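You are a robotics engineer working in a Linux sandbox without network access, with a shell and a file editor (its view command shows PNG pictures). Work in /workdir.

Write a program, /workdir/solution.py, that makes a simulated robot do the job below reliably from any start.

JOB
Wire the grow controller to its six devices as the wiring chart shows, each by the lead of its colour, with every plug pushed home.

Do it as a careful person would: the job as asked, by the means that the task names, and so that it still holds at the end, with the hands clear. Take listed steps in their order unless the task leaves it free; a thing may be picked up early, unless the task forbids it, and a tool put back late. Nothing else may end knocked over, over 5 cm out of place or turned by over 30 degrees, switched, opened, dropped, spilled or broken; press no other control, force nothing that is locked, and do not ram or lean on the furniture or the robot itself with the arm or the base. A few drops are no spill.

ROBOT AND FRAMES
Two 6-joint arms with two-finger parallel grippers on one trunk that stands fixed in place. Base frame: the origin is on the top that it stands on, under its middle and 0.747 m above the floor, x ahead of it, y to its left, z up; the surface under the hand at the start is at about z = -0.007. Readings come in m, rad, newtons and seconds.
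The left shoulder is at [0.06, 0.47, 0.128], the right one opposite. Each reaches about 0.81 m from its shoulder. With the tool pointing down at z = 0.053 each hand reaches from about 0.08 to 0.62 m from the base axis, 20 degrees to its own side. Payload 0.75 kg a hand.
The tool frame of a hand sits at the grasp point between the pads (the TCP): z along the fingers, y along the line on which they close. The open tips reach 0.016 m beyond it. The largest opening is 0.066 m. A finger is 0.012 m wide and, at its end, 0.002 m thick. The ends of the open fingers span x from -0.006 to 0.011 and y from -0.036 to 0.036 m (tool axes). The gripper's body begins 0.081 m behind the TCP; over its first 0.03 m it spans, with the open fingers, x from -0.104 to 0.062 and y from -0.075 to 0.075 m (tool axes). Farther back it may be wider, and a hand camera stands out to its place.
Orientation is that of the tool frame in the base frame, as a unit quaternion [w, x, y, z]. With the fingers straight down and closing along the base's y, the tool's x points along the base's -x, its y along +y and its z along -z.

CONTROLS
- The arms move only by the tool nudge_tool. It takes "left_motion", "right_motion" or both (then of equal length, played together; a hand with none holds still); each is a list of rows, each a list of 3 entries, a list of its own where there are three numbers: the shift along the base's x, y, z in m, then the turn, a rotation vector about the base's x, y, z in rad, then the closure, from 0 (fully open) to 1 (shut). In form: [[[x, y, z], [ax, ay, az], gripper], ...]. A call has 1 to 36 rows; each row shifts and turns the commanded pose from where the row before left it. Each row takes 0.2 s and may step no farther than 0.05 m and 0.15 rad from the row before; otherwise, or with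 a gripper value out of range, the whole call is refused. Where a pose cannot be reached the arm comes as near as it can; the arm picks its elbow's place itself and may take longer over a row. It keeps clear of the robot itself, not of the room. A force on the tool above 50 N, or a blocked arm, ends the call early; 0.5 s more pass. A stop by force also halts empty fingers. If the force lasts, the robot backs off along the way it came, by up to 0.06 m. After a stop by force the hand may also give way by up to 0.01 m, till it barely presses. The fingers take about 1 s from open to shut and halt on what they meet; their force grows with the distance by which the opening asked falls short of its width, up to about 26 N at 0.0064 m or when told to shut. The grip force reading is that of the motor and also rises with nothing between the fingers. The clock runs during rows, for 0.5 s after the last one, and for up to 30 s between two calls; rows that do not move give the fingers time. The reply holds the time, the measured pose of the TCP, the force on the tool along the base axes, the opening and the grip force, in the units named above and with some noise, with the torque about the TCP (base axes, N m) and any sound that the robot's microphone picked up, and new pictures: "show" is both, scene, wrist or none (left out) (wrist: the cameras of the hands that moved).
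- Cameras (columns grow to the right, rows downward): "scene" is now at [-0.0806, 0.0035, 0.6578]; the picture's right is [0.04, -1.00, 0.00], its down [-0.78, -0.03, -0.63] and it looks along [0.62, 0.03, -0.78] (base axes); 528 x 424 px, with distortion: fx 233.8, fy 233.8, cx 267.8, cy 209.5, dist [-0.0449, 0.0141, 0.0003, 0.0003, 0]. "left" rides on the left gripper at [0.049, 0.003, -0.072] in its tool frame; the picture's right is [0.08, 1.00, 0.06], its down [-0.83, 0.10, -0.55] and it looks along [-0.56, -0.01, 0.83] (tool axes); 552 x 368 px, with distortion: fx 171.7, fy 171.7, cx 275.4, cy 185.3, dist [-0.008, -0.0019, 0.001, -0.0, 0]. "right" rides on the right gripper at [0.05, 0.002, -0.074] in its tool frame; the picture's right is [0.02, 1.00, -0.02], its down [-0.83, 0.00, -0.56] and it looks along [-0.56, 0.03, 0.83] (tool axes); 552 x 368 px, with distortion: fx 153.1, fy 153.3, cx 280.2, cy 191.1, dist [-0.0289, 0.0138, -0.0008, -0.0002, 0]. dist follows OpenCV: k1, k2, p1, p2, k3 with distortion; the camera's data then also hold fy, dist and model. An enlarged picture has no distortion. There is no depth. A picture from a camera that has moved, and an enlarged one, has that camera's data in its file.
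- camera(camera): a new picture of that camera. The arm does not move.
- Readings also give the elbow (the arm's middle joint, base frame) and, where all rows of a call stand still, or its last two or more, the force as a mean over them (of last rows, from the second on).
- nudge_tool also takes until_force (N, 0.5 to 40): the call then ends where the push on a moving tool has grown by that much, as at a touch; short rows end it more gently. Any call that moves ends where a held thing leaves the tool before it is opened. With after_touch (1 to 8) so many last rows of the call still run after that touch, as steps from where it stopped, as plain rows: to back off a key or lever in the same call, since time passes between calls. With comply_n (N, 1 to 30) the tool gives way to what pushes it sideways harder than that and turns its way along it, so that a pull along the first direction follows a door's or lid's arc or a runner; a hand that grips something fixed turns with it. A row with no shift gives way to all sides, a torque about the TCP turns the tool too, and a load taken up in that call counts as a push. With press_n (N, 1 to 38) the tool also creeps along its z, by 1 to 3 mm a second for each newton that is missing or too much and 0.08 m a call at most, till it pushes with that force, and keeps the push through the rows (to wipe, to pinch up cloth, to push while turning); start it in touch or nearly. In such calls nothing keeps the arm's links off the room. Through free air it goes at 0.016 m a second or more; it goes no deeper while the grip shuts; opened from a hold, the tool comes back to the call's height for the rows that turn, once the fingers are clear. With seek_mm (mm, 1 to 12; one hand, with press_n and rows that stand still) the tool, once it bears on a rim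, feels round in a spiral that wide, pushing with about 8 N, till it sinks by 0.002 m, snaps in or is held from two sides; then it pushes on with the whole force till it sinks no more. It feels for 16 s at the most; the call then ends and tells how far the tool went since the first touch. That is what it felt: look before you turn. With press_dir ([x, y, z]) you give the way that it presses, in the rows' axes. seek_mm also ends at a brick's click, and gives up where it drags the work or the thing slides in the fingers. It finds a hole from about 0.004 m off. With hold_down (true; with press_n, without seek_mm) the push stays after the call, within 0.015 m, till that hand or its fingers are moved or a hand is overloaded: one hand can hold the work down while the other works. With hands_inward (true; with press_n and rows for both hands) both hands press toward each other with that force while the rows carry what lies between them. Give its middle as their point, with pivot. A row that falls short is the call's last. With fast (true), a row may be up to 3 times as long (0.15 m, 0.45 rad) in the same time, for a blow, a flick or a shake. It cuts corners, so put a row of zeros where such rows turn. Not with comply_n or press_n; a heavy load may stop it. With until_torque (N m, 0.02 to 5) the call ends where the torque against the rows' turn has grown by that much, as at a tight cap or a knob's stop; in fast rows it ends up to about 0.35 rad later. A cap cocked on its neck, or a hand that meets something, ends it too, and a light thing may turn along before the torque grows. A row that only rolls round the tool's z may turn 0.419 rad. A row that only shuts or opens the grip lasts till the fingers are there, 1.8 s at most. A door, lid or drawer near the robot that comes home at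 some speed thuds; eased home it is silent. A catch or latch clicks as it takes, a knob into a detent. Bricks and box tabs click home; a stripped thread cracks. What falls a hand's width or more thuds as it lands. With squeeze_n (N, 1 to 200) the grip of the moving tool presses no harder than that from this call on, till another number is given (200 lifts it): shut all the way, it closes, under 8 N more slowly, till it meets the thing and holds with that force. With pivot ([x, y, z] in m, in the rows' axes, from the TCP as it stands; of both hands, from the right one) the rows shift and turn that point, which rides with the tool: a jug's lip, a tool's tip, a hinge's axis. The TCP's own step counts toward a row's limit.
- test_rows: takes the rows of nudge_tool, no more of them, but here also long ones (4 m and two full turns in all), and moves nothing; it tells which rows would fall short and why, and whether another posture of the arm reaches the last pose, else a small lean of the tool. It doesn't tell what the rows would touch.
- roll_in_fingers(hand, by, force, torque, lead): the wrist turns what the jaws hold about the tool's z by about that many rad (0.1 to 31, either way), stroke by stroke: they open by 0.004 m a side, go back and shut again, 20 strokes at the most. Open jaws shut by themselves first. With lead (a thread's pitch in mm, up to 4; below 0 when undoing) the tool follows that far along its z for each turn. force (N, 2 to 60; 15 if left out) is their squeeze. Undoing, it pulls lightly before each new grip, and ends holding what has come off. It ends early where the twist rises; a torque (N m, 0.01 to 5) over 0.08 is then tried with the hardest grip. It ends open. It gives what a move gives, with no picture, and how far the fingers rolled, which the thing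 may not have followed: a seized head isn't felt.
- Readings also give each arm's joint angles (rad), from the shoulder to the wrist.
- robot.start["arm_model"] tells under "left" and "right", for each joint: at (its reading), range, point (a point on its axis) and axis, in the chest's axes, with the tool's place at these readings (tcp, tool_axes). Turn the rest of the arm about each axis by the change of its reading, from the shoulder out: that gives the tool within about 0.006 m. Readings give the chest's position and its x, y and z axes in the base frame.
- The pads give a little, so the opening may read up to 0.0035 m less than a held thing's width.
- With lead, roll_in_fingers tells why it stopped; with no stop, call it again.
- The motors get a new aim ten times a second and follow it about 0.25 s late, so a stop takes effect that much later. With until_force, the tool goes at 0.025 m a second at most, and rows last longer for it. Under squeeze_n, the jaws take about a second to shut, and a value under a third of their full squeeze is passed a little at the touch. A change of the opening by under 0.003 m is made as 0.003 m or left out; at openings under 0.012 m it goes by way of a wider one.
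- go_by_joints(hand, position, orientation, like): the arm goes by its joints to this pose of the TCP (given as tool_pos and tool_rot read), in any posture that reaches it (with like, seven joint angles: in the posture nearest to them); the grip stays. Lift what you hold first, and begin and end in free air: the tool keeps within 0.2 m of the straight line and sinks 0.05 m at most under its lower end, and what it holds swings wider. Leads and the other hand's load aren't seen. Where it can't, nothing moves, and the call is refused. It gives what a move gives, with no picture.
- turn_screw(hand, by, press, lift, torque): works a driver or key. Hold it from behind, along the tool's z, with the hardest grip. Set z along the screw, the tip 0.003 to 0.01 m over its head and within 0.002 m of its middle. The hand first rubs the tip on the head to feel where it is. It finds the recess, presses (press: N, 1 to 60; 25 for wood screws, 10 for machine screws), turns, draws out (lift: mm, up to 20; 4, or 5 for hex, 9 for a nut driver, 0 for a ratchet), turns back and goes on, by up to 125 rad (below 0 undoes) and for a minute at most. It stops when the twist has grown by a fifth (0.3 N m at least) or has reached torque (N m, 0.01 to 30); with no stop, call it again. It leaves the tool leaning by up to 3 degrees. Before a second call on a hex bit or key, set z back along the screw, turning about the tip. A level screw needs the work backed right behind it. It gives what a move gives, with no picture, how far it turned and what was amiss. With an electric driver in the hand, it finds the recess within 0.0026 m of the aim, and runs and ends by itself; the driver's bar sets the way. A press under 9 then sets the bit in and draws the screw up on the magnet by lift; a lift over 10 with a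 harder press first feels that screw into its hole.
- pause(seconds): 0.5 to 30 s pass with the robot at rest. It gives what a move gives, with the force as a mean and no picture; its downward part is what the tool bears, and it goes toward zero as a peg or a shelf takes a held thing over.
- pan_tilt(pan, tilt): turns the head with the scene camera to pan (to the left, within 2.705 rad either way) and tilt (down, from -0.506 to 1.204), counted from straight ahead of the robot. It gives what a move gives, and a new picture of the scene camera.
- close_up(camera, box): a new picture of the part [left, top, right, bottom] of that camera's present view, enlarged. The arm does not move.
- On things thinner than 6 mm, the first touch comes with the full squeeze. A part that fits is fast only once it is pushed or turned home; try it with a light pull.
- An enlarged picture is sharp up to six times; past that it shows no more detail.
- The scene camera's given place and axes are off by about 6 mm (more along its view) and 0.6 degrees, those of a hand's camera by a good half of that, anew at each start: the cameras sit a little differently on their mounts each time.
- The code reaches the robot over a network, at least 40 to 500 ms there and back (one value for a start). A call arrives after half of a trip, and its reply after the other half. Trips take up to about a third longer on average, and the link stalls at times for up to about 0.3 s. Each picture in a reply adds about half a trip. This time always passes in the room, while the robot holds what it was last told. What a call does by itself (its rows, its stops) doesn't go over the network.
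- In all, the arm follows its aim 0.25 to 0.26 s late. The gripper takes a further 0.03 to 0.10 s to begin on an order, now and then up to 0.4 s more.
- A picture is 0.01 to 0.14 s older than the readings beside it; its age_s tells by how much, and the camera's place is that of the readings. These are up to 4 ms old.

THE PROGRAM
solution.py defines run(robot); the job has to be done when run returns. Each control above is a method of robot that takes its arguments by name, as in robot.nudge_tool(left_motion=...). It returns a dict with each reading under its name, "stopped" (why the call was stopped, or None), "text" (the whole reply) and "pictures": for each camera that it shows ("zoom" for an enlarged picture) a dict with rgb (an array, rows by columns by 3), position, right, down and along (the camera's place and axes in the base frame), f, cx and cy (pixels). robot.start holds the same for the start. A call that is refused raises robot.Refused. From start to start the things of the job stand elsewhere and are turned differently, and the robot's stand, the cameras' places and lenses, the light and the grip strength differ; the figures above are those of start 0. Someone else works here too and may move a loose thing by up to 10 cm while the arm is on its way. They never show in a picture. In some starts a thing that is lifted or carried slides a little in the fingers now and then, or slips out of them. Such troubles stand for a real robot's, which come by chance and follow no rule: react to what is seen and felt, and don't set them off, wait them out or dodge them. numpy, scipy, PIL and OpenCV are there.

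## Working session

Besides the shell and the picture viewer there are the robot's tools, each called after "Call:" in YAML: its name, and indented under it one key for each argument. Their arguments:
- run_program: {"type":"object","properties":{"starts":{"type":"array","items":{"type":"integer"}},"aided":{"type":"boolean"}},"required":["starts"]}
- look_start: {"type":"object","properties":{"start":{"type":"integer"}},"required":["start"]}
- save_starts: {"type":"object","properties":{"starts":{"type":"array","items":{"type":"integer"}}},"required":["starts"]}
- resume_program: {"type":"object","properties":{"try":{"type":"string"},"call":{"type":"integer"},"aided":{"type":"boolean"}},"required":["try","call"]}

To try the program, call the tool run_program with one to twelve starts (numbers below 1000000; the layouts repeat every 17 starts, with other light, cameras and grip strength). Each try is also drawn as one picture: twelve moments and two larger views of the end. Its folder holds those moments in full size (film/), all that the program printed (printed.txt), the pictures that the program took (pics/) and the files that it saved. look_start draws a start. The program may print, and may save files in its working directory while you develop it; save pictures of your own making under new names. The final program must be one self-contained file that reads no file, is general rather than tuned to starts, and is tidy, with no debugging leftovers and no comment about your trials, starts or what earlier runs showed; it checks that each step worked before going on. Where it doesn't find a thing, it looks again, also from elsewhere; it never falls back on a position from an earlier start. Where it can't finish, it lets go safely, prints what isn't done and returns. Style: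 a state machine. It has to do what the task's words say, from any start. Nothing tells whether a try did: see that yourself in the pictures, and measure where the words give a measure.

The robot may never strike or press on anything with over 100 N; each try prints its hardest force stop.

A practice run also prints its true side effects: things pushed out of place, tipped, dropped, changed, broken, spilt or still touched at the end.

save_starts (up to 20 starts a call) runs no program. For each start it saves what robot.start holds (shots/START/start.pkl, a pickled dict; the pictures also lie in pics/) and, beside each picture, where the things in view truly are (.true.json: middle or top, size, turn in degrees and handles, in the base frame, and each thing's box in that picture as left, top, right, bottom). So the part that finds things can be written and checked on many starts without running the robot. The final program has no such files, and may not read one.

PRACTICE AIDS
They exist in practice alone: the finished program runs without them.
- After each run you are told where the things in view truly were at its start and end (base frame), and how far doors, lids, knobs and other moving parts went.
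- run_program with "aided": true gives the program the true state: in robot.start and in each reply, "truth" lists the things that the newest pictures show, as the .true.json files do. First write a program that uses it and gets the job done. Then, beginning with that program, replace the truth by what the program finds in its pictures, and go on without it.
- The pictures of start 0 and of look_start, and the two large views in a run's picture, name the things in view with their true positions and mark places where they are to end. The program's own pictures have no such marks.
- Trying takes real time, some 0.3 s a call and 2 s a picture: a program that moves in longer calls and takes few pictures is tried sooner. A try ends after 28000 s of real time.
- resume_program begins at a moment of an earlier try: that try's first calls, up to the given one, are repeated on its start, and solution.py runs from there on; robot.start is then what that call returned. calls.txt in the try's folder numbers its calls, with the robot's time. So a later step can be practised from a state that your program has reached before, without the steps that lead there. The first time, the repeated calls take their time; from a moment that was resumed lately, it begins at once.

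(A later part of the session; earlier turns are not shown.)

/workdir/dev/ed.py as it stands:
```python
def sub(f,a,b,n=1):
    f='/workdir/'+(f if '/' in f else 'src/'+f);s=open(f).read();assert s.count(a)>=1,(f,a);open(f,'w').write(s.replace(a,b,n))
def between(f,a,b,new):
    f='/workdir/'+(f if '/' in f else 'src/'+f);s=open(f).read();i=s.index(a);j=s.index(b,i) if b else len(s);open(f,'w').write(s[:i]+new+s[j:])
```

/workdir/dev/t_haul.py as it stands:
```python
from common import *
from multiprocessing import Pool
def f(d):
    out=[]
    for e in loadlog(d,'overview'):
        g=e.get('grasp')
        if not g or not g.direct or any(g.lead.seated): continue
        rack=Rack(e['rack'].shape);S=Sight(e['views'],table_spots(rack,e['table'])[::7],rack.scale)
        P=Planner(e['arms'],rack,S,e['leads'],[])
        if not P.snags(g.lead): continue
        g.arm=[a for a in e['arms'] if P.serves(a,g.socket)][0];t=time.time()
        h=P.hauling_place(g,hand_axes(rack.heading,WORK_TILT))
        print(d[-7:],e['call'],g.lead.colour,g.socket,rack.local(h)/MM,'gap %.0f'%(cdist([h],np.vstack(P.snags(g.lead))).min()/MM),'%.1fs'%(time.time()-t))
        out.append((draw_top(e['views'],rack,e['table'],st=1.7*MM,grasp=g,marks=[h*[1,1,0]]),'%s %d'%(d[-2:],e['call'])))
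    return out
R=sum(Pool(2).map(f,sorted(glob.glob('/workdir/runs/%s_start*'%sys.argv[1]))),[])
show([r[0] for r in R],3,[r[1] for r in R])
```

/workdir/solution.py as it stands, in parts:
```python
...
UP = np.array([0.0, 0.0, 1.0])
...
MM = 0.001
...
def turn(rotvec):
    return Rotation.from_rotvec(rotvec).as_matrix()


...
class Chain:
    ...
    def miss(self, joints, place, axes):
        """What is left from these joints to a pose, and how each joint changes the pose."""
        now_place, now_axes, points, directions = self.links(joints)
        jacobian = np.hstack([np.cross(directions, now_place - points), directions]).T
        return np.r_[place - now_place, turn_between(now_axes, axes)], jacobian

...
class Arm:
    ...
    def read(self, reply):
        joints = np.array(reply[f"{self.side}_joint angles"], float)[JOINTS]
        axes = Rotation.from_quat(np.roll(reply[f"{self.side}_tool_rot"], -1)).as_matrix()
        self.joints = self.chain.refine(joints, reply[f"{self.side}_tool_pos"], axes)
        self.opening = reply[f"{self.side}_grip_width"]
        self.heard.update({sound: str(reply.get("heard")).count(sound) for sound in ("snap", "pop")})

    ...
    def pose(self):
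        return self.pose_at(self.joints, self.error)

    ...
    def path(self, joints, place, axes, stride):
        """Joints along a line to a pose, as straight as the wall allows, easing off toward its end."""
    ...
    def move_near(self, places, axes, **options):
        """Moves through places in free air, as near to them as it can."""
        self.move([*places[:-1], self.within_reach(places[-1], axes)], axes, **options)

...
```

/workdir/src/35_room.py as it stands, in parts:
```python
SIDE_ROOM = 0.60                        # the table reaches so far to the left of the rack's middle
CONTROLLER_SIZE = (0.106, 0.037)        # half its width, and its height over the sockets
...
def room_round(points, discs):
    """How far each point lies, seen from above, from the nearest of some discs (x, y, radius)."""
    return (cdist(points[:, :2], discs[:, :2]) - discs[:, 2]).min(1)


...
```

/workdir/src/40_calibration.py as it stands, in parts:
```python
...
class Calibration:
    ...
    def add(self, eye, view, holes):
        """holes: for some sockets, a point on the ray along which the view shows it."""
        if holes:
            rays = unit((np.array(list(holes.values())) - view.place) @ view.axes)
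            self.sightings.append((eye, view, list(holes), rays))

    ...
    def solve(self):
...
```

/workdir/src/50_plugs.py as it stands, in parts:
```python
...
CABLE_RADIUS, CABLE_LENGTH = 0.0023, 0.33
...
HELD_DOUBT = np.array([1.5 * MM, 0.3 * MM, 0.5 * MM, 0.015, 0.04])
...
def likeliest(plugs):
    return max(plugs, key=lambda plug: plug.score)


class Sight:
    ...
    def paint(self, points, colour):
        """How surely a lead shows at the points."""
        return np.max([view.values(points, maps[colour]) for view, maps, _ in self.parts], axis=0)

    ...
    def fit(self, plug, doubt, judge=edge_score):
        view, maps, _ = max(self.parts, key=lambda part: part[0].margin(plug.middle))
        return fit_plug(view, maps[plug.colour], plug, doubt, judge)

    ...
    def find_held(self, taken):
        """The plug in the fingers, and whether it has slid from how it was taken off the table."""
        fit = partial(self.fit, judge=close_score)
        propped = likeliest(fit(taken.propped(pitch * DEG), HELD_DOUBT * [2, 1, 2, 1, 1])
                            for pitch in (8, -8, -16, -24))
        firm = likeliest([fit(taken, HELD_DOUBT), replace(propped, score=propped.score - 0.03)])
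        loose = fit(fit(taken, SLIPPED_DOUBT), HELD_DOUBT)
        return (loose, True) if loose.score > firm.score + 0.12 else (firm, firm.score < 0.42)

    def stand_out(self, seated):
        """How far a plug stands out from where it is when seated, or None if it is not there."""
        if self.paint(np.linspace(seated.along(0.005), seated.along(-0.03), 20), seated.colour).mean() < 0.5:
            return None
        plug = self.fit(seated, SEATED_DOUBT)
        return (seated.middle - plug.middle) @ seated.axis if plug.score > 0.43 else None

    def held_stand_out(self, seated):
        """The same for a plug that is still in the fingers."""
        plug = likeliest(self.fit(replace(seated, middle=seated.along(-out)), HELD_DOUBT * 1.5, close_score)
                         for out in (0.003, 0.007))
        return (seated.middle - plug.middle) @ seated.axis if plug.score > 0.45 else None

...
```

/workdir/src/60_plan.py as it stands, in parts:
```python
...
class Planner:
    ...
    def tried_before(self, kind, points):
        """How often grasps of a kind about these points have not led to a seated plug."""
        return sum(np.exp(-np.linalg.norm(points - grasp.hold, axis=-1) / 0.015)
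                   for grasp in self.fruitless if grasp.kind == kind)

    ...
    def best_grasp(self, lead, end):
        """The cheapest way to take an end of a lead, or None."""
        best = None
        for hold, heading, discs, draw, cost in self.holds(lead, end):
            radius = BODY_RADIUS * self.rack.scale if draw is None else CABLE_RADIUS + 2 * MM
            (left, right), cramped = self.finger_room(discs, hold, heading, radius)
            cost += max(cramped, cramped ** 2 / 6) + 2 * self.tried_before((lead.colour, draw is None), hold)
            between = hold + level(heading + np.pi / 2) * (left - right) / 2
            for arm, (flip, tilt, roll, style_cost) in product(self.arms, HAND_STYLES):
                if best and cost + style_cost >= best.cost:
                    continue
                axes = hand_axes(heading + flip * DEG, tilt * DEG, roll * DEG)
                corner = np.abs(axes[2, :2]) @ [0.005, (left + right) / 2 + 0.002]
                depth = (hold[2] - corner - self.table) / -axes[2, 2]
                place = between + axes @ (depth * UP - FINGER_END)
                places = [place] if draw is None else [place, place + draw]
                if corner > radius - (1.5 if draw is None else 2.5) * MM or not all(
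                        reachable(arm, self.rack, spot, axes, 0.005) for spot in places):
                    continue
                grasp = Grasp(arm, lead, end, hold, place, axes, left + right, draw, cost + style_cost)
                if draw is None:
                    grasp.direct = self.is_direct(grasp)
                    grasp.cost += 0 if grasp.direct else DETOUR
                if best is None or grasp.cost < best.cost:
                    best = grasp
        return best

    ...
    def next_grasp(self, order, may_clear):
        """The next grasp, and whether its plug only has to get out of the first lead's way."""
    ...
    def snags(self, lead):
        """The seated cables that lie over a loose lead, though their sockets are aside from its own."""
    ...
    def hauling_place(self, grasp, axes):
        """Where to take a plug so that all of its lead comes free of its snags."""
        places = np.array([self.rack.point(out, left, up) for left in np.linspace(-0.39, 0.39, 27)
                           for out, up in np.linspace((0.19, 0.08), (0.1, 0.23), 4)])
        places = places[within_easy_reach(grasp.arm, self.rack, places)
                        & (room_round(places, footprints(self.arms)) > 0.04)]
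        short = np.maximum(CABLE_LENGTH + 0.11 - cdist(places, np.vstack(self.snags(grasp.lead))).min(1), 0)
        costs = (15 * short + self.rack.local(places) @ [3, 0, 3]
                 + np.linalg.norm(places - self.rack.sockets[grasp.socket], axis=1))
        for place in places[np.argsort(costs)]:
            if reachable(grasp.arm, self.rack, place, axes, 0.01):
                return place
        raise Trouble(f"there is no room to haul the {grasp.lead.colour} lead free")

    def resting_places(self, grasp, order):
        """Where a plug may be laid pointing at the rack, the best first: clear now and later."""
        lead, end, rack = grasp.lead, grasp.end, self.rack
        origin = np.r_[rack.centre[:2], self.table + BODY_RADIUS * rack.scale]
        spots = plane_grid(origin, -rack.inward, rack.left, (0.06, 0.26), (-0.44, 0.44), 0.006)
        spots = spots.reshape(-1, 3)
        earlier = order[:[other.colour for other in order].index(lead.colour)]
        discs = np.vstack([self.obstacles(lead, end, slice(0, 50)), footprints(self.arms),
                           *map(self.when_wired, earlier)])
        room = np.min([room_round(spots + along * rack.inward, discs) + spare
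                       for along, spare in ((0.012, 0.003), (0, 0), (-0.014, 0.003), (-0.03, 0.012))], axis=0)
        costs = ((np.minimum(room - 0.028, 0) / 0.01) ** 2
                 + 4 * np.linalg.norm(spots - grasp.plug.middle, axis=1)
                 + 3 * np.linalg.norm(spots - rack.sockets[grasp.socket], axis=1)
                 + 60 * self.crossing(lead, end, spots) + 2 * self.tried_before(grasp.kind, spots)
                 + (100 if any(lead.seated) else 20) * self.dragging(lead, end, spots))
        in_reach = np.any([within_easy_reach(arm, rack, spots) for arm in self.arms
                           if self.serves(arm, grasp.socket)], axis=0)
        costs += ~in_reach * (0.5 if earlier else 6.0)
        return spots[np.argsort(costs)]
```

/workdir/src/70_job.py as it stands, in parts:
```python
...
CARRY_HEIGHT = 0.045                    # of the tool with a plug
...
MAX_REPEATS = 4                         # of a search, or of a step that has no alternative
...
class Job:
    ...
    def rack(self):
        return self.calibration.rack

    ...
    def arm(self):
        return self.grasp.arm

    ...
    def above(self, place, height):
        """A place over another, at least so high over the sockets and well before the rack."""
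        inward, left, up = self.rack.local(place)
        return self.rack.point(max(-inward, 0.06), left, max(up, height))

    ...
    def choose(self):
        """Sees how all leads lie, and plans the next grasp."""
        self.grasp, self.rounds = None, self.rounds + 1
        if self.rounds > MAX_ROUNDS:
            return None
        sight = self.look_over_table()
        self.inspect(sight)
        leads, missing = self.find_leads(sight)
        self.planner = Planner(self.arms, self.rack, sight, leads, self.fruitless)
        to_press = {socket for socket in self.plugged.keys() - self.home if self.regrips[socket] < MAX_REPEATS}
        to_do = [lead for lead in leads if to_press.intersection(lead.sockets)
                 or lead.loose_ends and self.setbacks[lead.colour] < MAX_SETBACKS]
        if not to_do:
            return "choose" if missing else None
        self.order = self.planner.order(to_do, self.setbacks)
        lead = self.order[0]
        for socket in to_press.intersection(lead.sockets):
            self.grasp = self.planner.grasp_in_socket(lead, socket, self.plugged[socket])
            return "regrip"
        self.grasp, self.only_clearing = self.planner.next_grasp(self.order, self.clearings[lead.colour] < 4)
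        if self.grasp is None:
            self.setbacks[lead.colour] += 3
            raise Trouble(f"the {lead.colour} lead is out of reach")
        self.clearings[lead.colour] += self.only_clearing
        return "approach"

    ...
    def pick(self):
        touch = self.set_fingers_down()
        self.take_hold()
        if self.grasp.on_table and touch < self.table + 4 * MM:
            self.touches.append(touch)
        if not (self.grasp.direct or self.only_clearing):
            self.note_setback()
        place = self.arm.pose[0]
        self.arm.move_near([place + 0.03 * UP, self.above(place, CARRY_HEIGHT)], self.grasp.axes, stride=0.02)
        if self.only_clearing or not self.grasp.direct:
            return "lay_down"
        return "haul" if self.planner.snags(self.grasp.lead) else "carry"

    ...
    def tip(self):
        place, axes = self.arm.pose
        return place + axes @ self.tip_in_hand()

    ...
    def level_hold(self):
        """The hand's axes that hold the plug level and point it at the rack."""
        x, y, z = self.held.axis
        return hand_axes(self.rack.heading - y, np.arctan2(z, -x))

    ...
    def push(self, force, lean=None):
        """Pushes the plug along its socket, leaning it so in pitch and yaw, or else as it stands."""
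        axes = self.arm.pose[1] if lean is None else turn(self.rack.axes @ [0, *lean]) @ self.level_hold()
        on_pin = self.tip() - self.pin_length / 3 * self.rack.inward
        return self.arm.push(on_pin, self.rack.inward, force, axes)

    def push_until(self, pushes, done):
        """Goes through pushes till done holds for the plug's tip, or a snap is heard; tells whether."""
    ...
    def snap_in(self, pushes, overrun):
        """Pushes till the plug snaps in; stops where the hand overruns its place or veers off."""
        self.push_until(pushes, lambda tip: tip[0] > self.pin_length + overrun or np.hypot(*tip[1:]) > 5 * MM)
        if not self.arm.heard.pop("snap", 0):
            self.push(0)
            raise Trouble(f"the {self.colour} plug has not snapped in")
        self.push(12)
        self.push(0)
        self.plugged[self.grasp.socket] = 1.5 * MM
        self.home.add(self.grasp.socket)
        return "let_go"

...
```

View /workdir/dev/m.png

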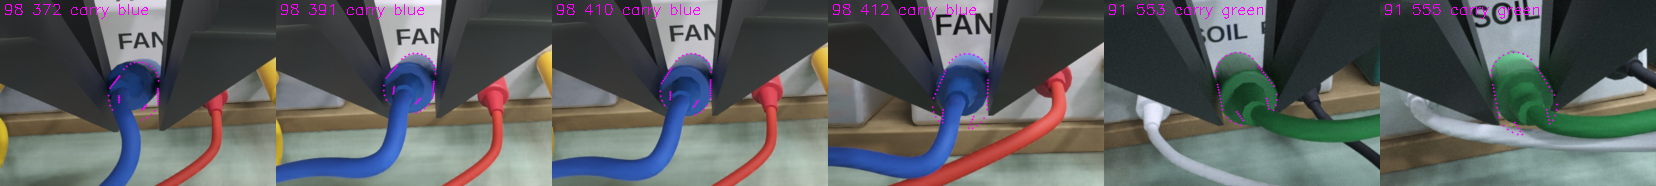

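```bash
cd /workdir && cat src/20_rack.py src/25_chart.py src/40_calibration.py; cat dev/lint.py; awk 'length>105{print FILENAME":"FNR": "length}' src/*.py
```

```text
# ---------------------------------------------------------------- the rack and the chart

SOCKET_HEIGHT = 0.037                   # of a socket's axis over the table
HOLE_RADII = (0.0021, 0.0031)           # for thin pins and for thick pins
BOARD_LIP = 0.010                       # the board stands out so far before the faces
RACK_HALF_LENGTH = 0.39
NOMINAL_PITCH = 0.032                   # of the ports; rack and plugs share one scale
CHART_FOOT = (0.135, 0.060)             # behind the faces, and over the sockets
CHART_LEAN = 28 * DEG


class Rack:
    """Sockets 0 to 5 are the controller's and 6 to 11 the devices', each from left to right.

    shape: the controller's middle, the heading into the sockets, their pitch, and for each
    device's socket how far it lies behind, left of and above that middle.
    """

    def __init__(self, shape):
        self.shape = np.array(shape, float)
        self.centre, self.heading, self.pitch = self.shape[:3], self.shape[3], self.shape[4]
        self.scale = self.pitch / NOMINAL_PITCH
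        self.axes = turn(UP * self.heading)
        self.inward, self.left = self.axes[:, 0], self.axes[:, 1]
        ports = np.outer(2.5 - np.arange(6), [0, self.pitch, 0])
        self.sockets = self.centre + np.vstack([ports, self.shape[5:].reshape(6, 3)]) @ self.axes.T

    def local(self, points):
        return (points - self.centre) @ self.axes

    def point(self, before, left, above):
        return self.centre + self.axes @ [-before, left, above]


def hole_score(grey, step, radius):
    """How much darker a disc round each pixel is than nearly all of its rim."""
    smooth = blur(grey, max(0.3 * MM / step, 0.6))
    core = disc(0.6 * radius / step).astype(np.float32)
    inside = cv2.filter2D(smooth, -1, core / core.sum())
    reach = (radius + 0.3 * MM) / step
    rim = [ndimage.shift(smooth, (reach * np.sin(a), reach * np.cos(a)), order=1, mode="nearest")
           for a in np.arange(12) * np.pi / 6]
    return np.sort(rim, axis=0)[:3].mean(0) - inside


def log_grey(rgb):
    return np.log(rgb.mean(-1) + 20.0)


def fit_hole(view, rack, guess, radius):
    """The middle and radius of the hole at guess on the face plane, or None if none is there."""
    angles = np.arange(36) * np.pi / 18
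    spokes = np.outer(np.cos(angles), rack.left) + np.outer(np.sin(angles), UP)
    radii = np.linspace(0.3, 1.7, 57) * radius
    basis = np.column_stack([np.cos(angles), np.sin(angles), np.ones(36)])
    grey = view.rgb.mean(-1, dtype=np.float32)
    centre = guess
    for _ in range(3):
        points = centre + radii[None, :, None] * spokes[:, None]
        if view.margin(points).min() < 0:
            return None
        rise = ndimage.gaussian_filter(view.sample(points, grey), (0.7, 2.0), order=(0, 1),
                                       mode=("wrap", "nearest"))
        edge = radii[rise.argmax(1)]
        weight = np.ones(36)
        for tolerance in (0.3, 0.2, 0.1, 0.07):
            fit = np.linalg.lstsq(basis * weight[:, None], edge * weight, rcond=None)[0]
            miss = np.abs(basis @ fit - edge) / radius
            weight = 1 / (1 + (miss / tolerance) ** 2)
        centre = centre + fit[0] * rack.left + fit[1] * UP
    if np.mean(miss < 0.13) < 0.7 or not 0.7 < fit[2] / radius < 1.35:
        return None
    return centre, fit[2]


def find_hole(view, rack, guess, radius, reach):
    """The hole within reach of guess on the face plane, or None."""
    step, span = 0.25 * MM, reach + 2 * radius
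    grid = plane_grid(guess, -UP, -rack.left, (-span, span), (-span, span), step)
    score = hole_score(log_grey(view.sample(grid)), step, radius)
    score[(np.linalg.norm(grid - guess, axis=2) > reach) | (view.margin(grid) < 3)] = 0
    found = fit_hole(view, rack, grid[peak_of(score)], radius) if score.max() > 0.06 else None
    return found[0] if found else None


def find_port_row(views, around):
    """Six dark dots in an even row at socket height, from left to right, or None."""
    step = 0.5 * MM
    grid = plane_grid(around, [-1, 0, 0], [0, -1, 0], (-0.2, 0.2), (-0.24, 0.24), step)
    top, seen = mosaic(views, grid)
    grey = blur(log_grey(top), 1.0)
    ring = cv2.circle(np.zeros((21, 21), np.uint8), (10, 10), 10, 1)
    score = np.where(seen, cv2.erode(grey, ring) - grey, 0)
    peaks = (score == ndimage.maximum_filter(score, 11)) & (score > 0.25)
    dots, strength = grid[peaks], score[peaks]
    best, best_strength = None, 0.0
    for first in dots:
        for span in dots - first:
            if span[1] < -0.1 and 0.125 < np.linalg.norm(span) < 0.19:
                even = first + np.outer(np.arange(6) / 5, span)
                distance = np.linalg.norm(even[:, None] - dots, axis=2)
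                nearest = distance.argmin(1)
                if distance.min(1).max() < 2.5 * MM and strength[nearest].sum() > best_strength:
                    best, best_strength = dots[nearest], strength[nearest].sum()
    return best


def find_sockets(views, row):
    """The rack and its holes' radii, from the controller's row and views of the whole front."""
    stride = np.polyfit(np.arange(6), row, 1)[0]
    shape = np.r_[row.mean(0), np.arctan2(stride[0], -stride[1]), np.linalg.norm(stride)]
    rack = Rack(np.r_[shape, np.zeros(18)])
    step = 0.3 * MM
    grid = plane_grid(rack.centre, -UP, -rack.left, (-0.011, 0.012),
                      (-RACK_HALF_LENGTH, RACK_HALF_LENGTH), step)
    front, seen = mosaic(views, grid)
    score = np.max([hole_score(log_grey(front), step, radius) for radius in HOLE_RADII], axis=0)
    local = rack.local(grid)
    score[~seen | (np.abs(local[..., 2] + MM) > 6 * MM)] = 0
    devices = []
    for side in (1, -1):
        free = np.where(side * local[..., 1] > 3.8 * rack.pitch, score, 0)
        for _ in range(3):
            if free.max() < 0.04:
                return None
            devices.append(local[peak_of(free)])
            free[np.abs(local[..., 1] - devices[-1][1]) < 0.05] = 0
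    rack = Rack(np.r_[shape, np.ravel(sorted(devices, key=lambda place: -place[1]))])
    radii = []
    for socket in rack.sockets:
        view = max(views, key=lambda v: v.margin(socket))
        fits = [fit_hole(view, rack, socket, radius) for radius in HOLE_RADII]
        if not any(fits):
            return None
        measured = np.mean([fit[1] for fit in fits if fit])
        radii.append(min(HOLE_RADII, key=lambda radius: abs(np.log(radius / measured))))
    return rack, radii


INKS = {"red": (0.75, 0.2, 0.2), "blue": (0.22, 0.35, 0.72), "yellow": (0.92, 0.78, 0.2),
        "green": (0.28, 0.62, 0.3), "black": (0.2, 0.2, 0.2), "white": (0.95, 0.95, 0.95)}


def chart_grid(rack, step):
    upward = np.cos(CHART_LEAN) * UP + np.sin(CHART_LEAN) * rack.inward
    foot = rack.point(-CHART_FOOT[0], 0, CHART_FOOT[1])
    return plane_grid(foot, -upward, -rack.left, (-0.25, -0.01), (-0.23, 0.23), step)


def lines_across(strip, step):
    """The colours of the six lines that cross a strip of the chart, from the left, or None."""
    profile = strip.mean(0)
    paper = ndimage.median_filter(profile, (int(0.03 / step), 1))
    profile = profile / paper
    inked = (profile.min(1) < 0.86) & (np.abs(np.log(paper)).max(1) < 0.25)
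    labels, _ = ndimage.label(ndimage.binary_closing(inked, np.ones(int(0.009 / step))))
    runs = [run for (run,) in ndimage.find_objects(labels)
            if 0.005 < (run.stop - run.start) * step < 0.017]
    if len(runs) != 6:
        return None
    columns = [(run.start + run.stop - 1) // 2 for run in runs]
    distance = np.linalg.norm(profile[columns, None] - list(INKS.values()), axis=2)
    lines, inks = linear_sum_assignment(distance ** 2)
    return [list(INKS)[k] for k in inks] if distance[lines, inks].max() < 0.4 else None


def read_chart(view, rack):
    """For each lead's colour, its socket on the controller and its device's socket, or None."""
    step = 0.5 * MM
    sheet = view.sample(chart_grid(rack, step)) + 1
    middle = sheet[:, sheet.shape[1] // 6:-sheet.shape[1] // 6]
    sheet /= np.percentile(middle, 70, axis=(0, 1))
    labels, _ = ndimage.label((np.ptp(middle, axis=2) > 0.3).sum(1) * step > 0.008)
    if not labels.any():
        return None
    rows = np.flatnonzero(labels == np.argmax(np.bincount(labels)[1:]) + 1)
    orders = []
    for end in (rows, rows[::-1]):
        strips = (sheet[end[k:k + 6]] for k in range(4, len(end) // 5, 2))
        orders.append(next(filter(None, (lines_across(strip, step) for strip in strips)), None))
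    if not all(orders):
        return None
    return {colour: (orders[0].index(colour), 6 + orders[1].index(colour)) for colour in INKS}


# ---------------------------------------------------------------- calibration

ARM_DOUBT = np.r_[np.array([1.5, 1.5, 1.5, 3, 3, 3]) * DEG, [0.5 * DEG] * 3, [0.7 * MM] * 6]
HEAD_DOUBT = np.r_[[0.6 * DEG] * 3, 5 * MM, 5 * MM, 10 * MM]
RACK_DOUBT = np.r_[0.05, 0.05, 0.02, 0.1, 0.005, np.tile([0.7 * MM, 0.02, 3 * MM], 6)]


def finger_edges(opening):
    """The outline of both fingertips (tool frame) as edges that have the finger on their right."""
    edges = []
    for side in (1, -1):
        near = FINGER_END + [0.005, side * opening / 2, 0]
        far, outer = near - [0.0098, 0, 0], near + [0, side * 0.002, 0]
        outline = [(far + 0.022 * np.array([-0.1, 0, -1]), far), (far, near),
                   (outer, outer + 0.018 * np.array([0.28, side * 0.27, -1]))]
        edges += [edge[::side] for edge in outline]
    return np.array(edges)


def hidden_by_hand(arm, view, points, margin):
    """Whether the fingers or the palm, grown by margin, stand between the camera and points."""
    place, axes = arm.pose_at(view.joints, arm.error)
    ahead = (points - place) @ axes - arm.mount_place
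    hidden = np.zeros(points.shape[:-1], bool)
    for x in (-0.004, 0.003, 0.009, 0.015):
        part = (x - arm.mount_place[0]) / np.minimum(ahead[..., :1], -1e-6)
        _, y, z = np.moveaxis(arm.mount_place + part * ahead, -1, 0)
        up, out = FINGER_END[2] - z, np.abs(y) - view.opening / 2
        finger = ((up > max(0, (x - 0.009) / 0.28) - margin) & (out > -margin)
                  & (out < 0.002 + 0.3 * up + margin))
        hidden |= (part[..., 0] < 1) & (finger | (up > 0.06))
    return hidden


def locate_camera(arm, views):
    """Corrects the camera's place on the hand so that the fingers' outline fits the views."""
    def contrast(shifts, greys, gap):
        total = 0
        for view, grey in zip(views, greys):
            place, axes = arm.pose_at(view.joints, arm.error)
            edges = place + finger_edges(view.opening) @ axes.T
            along = unit(np.diff(view.project(edges), axis=1)[:, 0])
            inward = np.tile(along[:, ::-1] * [-1, 1], (10, 1))
            points = np.linspace(edges[:, 0], edges[:, 1], 12)[1:-1].reshape(-1, 3)
            pixels = view.project(points - (shifts * MM @ axes.T)[:, None])
            outside, inside = (
                ndimage.map_coordinates(grey, (pixels + way * inward).T[::-1], order=1,
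                                        mode="nearest") for way in (-gap, gap))
            total += np.tanh(outside - inside).mean(0) / len(views)
        return total

    logs = [np.log(view.rgb.max(2) + 15.0) for view in views]
    coarse, fine = [blur(log, 3) for log in logs], [blur(log, 1.2) for log in logs]
    shifts = np.mgrid[-12:13, -9:10, -14:15].reshape(3, -1).T
    start = shifts[contrast(shifts, coarse, 4).argmax()]
    fit = minimize(lambda shift: -contrast(shift[None], fine, 1.5)[0], start, method="Nelder-Mead",
                   options={"initial_simplex": start + 0.7 * np.eye(4, 3), "xatol": 0.02})
    if -fit.fun < 0.2:
        raise Trouble(f"the {arm.side} camera does not show the fingers")
    arm.mount_place = arm.mount_place + fit.x * MM


class Calibration:
    """Fits the rack and the errors of head and arms to all sightings of the sockets."""

    def __init__(self, head, arms, rack, radii):
        self.eyes, self.rack, self.radii = [head, *arms], rack, radii
        self.doubt = np.r_[HEAD_DOUBT, ARM_DOUBT, ARM_DOUBT, RACK_DOUBT]
        self.first_shape = rack.shape
        self.state = np.zeros(len(self.doubt))
        self.sightings = []

    def add(self, eye, view, holes):
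        """holes: for some sockets, a point on the ray along which the view shows it."""
        if holes:
            rays = unit((np.array(list(holes.values())) - view.place) @ view.axes)
            self.sightings.append((eye, view, list(holes), rays))

    def sight(self, eye, view, reach, sockets=range(12)):
        """Adds the sockets that a view shows near their expected places; tells how many."""
        holes = {}
        for number in sockets:
            socket = self.rack.sockets[number]
            facing = unit(socket - view.place) @ self.rack.inward
            pixels = self.radii[number] * view.f * facing / np.linalg.norm(socket - view.place)
            if (view.margin(socket) < 8 or pixels < 1.5 or facing < 0.35
                    or isinstance(eye, Arm) and hidden_by_hand(eye, view, socket, 4 * MM)):
                continue
            hole = find_hole(view, self.rack, socket, self.radii[number], reach)
            if hole is not None:
                holes[number] = hole
        self.add(eye, view, holes)
        return len(holes)

    def unpack(self, state):
        *errors, shape = np.split(state * self.doubt, [6, 21, 36])
        return dict(zip(self.eyes, errors)), Rack(self.first_shape + shape)

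    def misses(self, state):
        """By how much each sighting's ray misses its socket, in units of the usual scatter."""
        errors, rack = self.unpack(state)
        misses = []
        for eye, view, sockets, rays in self.sightings:
            place, axes = eye.camera_pose(view, errors[eye])
            local = (rack.sockets[sockets] - place) @ axes
            scatter = np.hypot(0.2 * MM, 0.25 * local[:, 2:] / view.f)
            misses.append(np.cross(local, rays) / scatter)
        return np.vstack(misses)

    def solve(self):
        def residuals(state):
            misses = self.misses(state)
            tamed = misses / (1 + (misses ** 2).sum(1, keepdims=True) / 9) ** 0.25
            return np.r_[tamed.ravel(), state]

        self.state = least_squares(residuals, self.state, method="lm", ftol=1e-4).x
        errors, self.rack = self.unpack(self.state)
        for eye, error in errors.items():
            eye.error = error
        return np.median(np.linalg.norm(self.misses(self.state), axis=1))


import ast,sys,builtins,re,glob
src=''.join(open(f).read() for f in sorted(glob.glob('/workdir/src/*.py')));t=ast.parse(src)
defs=set();loads=set();attrs=set();sets=set()
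for n in ast.walk(t):
    if isinstance(n,ast.Name): (loads if isinstance(n.ctx,ast.Load) else defs).add(n.id)
    elif isinstance(n,(ast.FunctionDef,ast.ClassDef)): defs.add(n.name)
    elif isinstance(n,ast.arg): defs.add(n.arg)
    elif isinstance(n,ast.alias): defs.add(n.asname or n.name)
    elif isinstance(n,ast.ExceptHandler) and n.name: defs.add(n.name)
    elif isinstance(n,ast.Attribute): (attrs if isinstance(n.ctx,ast.Load) else sets).add(n.attr)
print('undefined',loads-defs-set(dir(builtins)),'| self.?',set(re.findall(r'self\.(\w+)',src))-sets-defs,'| unused',{d for d in (defs|sets)-loads-attrs if d[0]!='_' and d!='run'},'| long',sum(len(l)>110 for l in src.split('\n')))
src/50_plugs.py:222: 109
src/50_plugs.py:229: 108
src/60_plan.py:156: 109
src/60_plan.py:265: 108
src/60_plan.py:283: 110
src/70_job.py:241: 111
src/70_job.py:251: 109
src/70_job.py:322: 110
src/70_job.py:399: 106
src/70_job.py:438: 110
```

```bash
cd /workdir && python - <<'E'
import sys;sys.path.insert(0,'/workdir/dev')
from ed import *
C='40_calibration.py';P='50_plugs.py';L='60_plan.py';J='70_job.py'
sub(C,'near their expected places; tells how many."""','near their expected places."""')
sub(C,'''        self.add(eye, view, holes)
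        return len(holes)
''','''        self.add(eye, view, holes)
''')
sub(C,'''    def solve(self):
''','''    def solve(self):
        """Fits all sightings anew, and tells their median miss."""
''')
sub(P,'''        if self.paint(np.linspace(seated.along(0.005), seated.along(-0.03), 20), seated.colour).mean() < 0.5:
''','''        spine = np.linspace(seated.along(0.005), seated.along(-0.03), 20)
        if self.paint(spine, seated.colour).mean() < 0.5:
''')
sub(P,'''        plug = likeliest(self.fit(replace(seated, middle=seated.along(-out)), HELD_DOUBT * 1.5, close_score)
                         for out in (0.003, 0.007))
''','''        guesses = (replace(seated, middle=seated.along(-out)) for out in (0.003, 0.007))
        plug = likeliest(self.fit(guess, HELD_DOUBT * 1.5, close_score) for guess in guesses)
''')
sub(P,'''        return (loose, True) if loose.score > firm.score + 0.12 else (firm, firm.score < 0.42)
''','''        if loose.score > firm.score + 0.12:
            return loose, True
        return firm, firm.score < 0.42
''')
sub(L,'''            cost += max(cramped, cramped ** 2 / 6) + 2 * self.tried_before((lead.colour, draw is None), hold)
''','''            cost += max(cramped, cramped ** 2 / 6)
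            cost += 2 * self.tried_before((lead.colour, draw is None), hold)
''')
sub(L,'''        short = np.maximum(CABLE_LENGTH + 0.11 - cdist(places, np.vstack(self.snags(grasp.lead))).min(1), 0)
''','''        from_snags = cdist(places, np.vstack(self.snags(grasp.lead))).min(1)
        short = np.maximum(CABLE_LENGTH + 0.11 - from_snags, 0)
''')
sub(L,'''        room = np.min([room_round(spots + along * rack.inward, discs) + spare
                       for along, spare in ((0.012, 0.003), (0, 0), (-0.014, 0.003), (-0.03, 0.012))], axis=0)
''','''        parts = ((0.012, 0.003), (0, 0), (-0.014, 0.003), (-0.03, 0.012))
        room = np.min([room_round(spots + along * rack.inward, discs) + spare
                       for along, spare in parts], axis=0)
''')
sub(J,'''        to_press = {socket for socket in self.plugged.keys() - self.home if self.regrips[socket] < MAX_REPEATS}
''','''        to_press = {socket for socket in self.plugged.keys() - self.home
                    if self.regrips[socket] < MAX_REPEATS}
''')
sub(J,'''        self.grasp, self.only_clearing = self.planner.next_grasp(self.order, self.clearings[lead.colour] < 4)
''','''        may_clear = self.clearings[lead.colour] < MAX_REPEATS
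        self.grasp, self.only_clearing = self.planner.next_grasp(self.order, may_clear)
''')
sub(J,'''        self.arm.move_near([place + 0.03 * UP, self.above(place, CARRY_HEIGHT)], self.grasp.axes, stride=0.02)
''','''        lift = [place + 0.03 * UP, self.above(place, CARRY_HEIGHT)]
        self.arm.move_near(lift, self.grasp.axes, stride=0.02)
''')
sub(J,'''        axes = self.arm.pose[1] if lean is None else turn(self.rack.axes @ [0, *lean]) @ self.level_hold()
''','''        axes = self.arm.pose[1]
        if lean is not None:
            axes = turn(self.rack.axes @ [0, *lean]) @ self.level_hold()
''')
sub(J,'''        self.push_until(pushes, lambda tip: tip[0] > self.pin_length + overrun or np.hypot(*tip[1:]) > 5 * MM)
''','''        def astray(tip):
            return tip[0] > self.pin_length + overrun or np.linalg.norm(tip[1:]) > 5 * MM

        self.push_until(pushes, astray)
''')
sub('35_room.py','SIDE_ROOM = 0.60 ','# ---------------------------------------------------------------- room for the arms\n\nSIDE_ROOM = 0.60 ')
E
dev/build.sh && python dev/lint.py; awk 'length>105' solution.py | wc -l; grep -n "open(\|pickle\|dbg\|truth\|import \|print(" solution.py; grep -n "#" solution.py | cut -c1-130; python -m pyflakes solution.py 2>&1 | head; python -m pycodestyle --max-line-length=105 solution.py 2>&1 | head -5; python -c "import solution"; python dev/t_plan.py 027_100; python dev/t_haul.py 027 | head -3; tail -c 200 solution.py | cat -A | tail -3
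```

```text
2007 solution.py
undefined set() | self.? set() | unused {'calibrate', 'shake_off', 'survey', 'enter', 'put_back', 'grip_behind', 'lay_down', 'shove_home', 'regrip', 'carry', 'back_off', 'press_home', 'let_go', 'haul', 'approach', 'choose', 'pick'} | long 0
0
7:from collections import Counter
8:from dataclasses import dataclass, replace
9:from functools import partial
10:from itertools import chain, islice, permutations, product
12:import cv2
13:import numpy as np
14:from scipy import ndimage
15:from scipy.optimize import least_squares, linear_sum_assignment, minimize
16:from scipy.spatial.distance import cdist
17:from scipy.spatial.transform import Rotation
1992:            print("Not done: no lead is plugged in")
1996:                    print(f"Not done: the {colour} lead is not home in {where}")
2005:            print(trouble)
28:# ---------------------------------------------------------------- geometry and pictures
172:# ---------------------------------------------------------------- the rack and the chart
174:SOCKET_HEIGHT = 0.037                   # of a socket's axis over the table
175:HOLE_RADII = (0.0021, 0.0031)           # for thin pins and for thick pins
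176:BOARD_LIP = 0.010                       # the board stands out so far before the faces
178:NOMINAL_PITCH = 0.032                   # of the ports; rack and plugs share one scale
179:CHART_FOOT = (0.135, 0.060)             # behind the faces, and over the sockets
357:# ---------------------------------------------------------------- the arms
359:JOINTS = [0, 1, 3, 4, 5, 6]             # the entries of the readings that are real joints
361:FINGER_END = np.array([0.004, 0.0, 0.0155])     # the middle of the tips' edges, tool frame
362:JOINT_FRICTION = np.array([0.003, 0.016, 0.0055, 0.004, 0.005, 0.003])    # rad of command
364:JOINT_STIFFNESS = np.array([140.0, 140.0, 330.0, 28.0, 55.0, 10.0])         # N m per rad
601:# ---------------------------------------------------------------- room for the arms
603:SIDE_ROOM = 0.60                        # the table reaches so far to the left of the rack's middle
604:CONTROLLER_SIZE = (0.106, 0.037)        # half its width, and its height over the sockets
607:POLE_RADIUS, FOOT_RADIUS = 0.055, 0.15  # of the head's pole and of an arm's foot
608:SHOULDER_SIZE = (0.068, 0.17)           # its radius, and the height of its top
609:HAND = MM * np.array([                  # fingers, their rail, the camera and the motor's box
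663:# ---------------------------------------------------------------- calibration
785:# ---------------------------------------------------------------- plugs and leads in pictures
788:RELIEF_END = 0.023                      # behind the body's middle
789:PIN_LENGTHS = (0.014, 0.009)            # thin, thick
792:SURE_SCORE = 0.62                       # from which on what looks like a plug is one
800:# Points of a plug's outline: how far along it, how far from its axis, the angle round the
801:# axis from the line of sight, and the end of the body that they belong to.
811:# Likewise the outer and the inner edge of the body's back, which is brighter than its sides.
1038:            widest = 12 if courses.shape[1] < 3 else 4      # a cable may kink at the relief
1145:# ---------------------------------------------------------------- planning
1148:DETOUR = 2.0                            # the cost of laying a plug down and taking it anew
1149:BURIED = 3.0                            # so cramped a plug is worth moving beforehand
1151:# Ways to set the hand over a lead (turn, tilt, roll, in degrees) with their costs, the best first.
1442:# ---------------------------------------------------------------- the job
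1445:TRAVEL_HEIGHT = 0.1                     # of the empty tool over the sockets
1446:CARRY_HEIGHT = 0.045                    # of the tool with a plug
1447:HOVER_HEIGHT = 0.05                     # over a grasp, for the last look
1448:PLUG_GRIP, CABLE_GRIP = 0.0055, 0.003   # openings that hold a plug firmly and a cable lightly
1449:LOOSE_STAND_OUT = 0.0025                # a plug that stands out farther is not home
1450:MAX_SETBACKS = 12                       # for one lead
1451:MAX_REPEATS = 4                         # of a search, or of a step that has no alternative
1452:MAX_ROUNDS = 80                         # of looking and grasping
1455:# The state that takes over where one has not worked.
1480:        self.plugged = {}               # for each socket with a plug in it, how far that stands out
1481:        self.home = set()               # the sockets whose plugs have snapped home
1484:        self.touches = []               # the heights at which fingers have met the table
1485:        self.fruitless = []             # the grasps that have not led to a seated plug
1487:        self.taken = self.held = None   # the plug in the tool frame: as gripped, and as last seen
1519:    # ---- finding the rack
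1606:    # ---- seeing how things stand
1701:    # ---- taking a lead
1788:    # ---- plugging in
1937:    # ---- putting down
1971:    # ---- troubles and the end
python3.13: No module named pyflakes
python3.13: No module named pycodestyle
027_100 321 yellow 8 old c3.5 DRAW tilt20 roll0 off-44 | new ('left', 'c3.5 DRAW tilt20 roll0 off-44', False) 0.0s
start88 148 white 10 [-100. -270.  230.] gap 396 0.0s
start88 254 blue 7 [-190.  390.   80.] gap 438 0.0s
start89 487 white 10 [-190. -330.   80.] gap 435 0.0s
            print(trouble)$
            state = job.recover(state)$
    job.report()$
```

```bash
cd /workdir && python - <<'E'
L=open('solution.py').read().split('\n')
for i,l in enumerate(L):
    if l.startswith(('def ','class ','@','# ----')) and not L[i-1].startswith('@'):
        n=0
        while L[i-1-n]=='': n+=1
        if n!=2 and not L[i-1-n].startswith('# ----'): print(i+1,n,l)
    if l!=l.rstrip(): print('trailing',i+1)
    if i>2 and l==L[i-1]==L[i-2]=='': print('3 blanks',i+1)
E
rm -rf __pycache__; rm -rf old/src_028; cp -r src old/src_028; cat dev/fin.py; md5sum solution.py
```

```text
import sys;sys.path.insert(0,'/workdir/dev')
from common import *
ims=[];lab=[];which=[int(x) for x in (sys.argv[2] if len(sys.argv)>2 else '-1').split(',')];st=float(sys.argv[3]) if len(sys.argv)>3 else 1.3
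for d in sorted(glob.glob('runs/%s_start*'%sys.argv[1])):
    L=[e for e in pickle.load(open(d+'/log.pkl','rb')) if e['tag']=='overview']
    for k in which:
        e=revive(L[k]);s=int(d.split('start')[1])
        ims.append(draw_top(e['views'],e['rack'],e['table'],st=st*MM,half=.42,depth=.30 if len(which)>1 or k>=0 else .2));lab.append('%d L%d'%(s,s%17))
show(ims,2 if st<1.6 else 3 if len(which)==1 else 4,lab)
25c44c994ef45768b6e0eddcc6237ef3  solution.py
```

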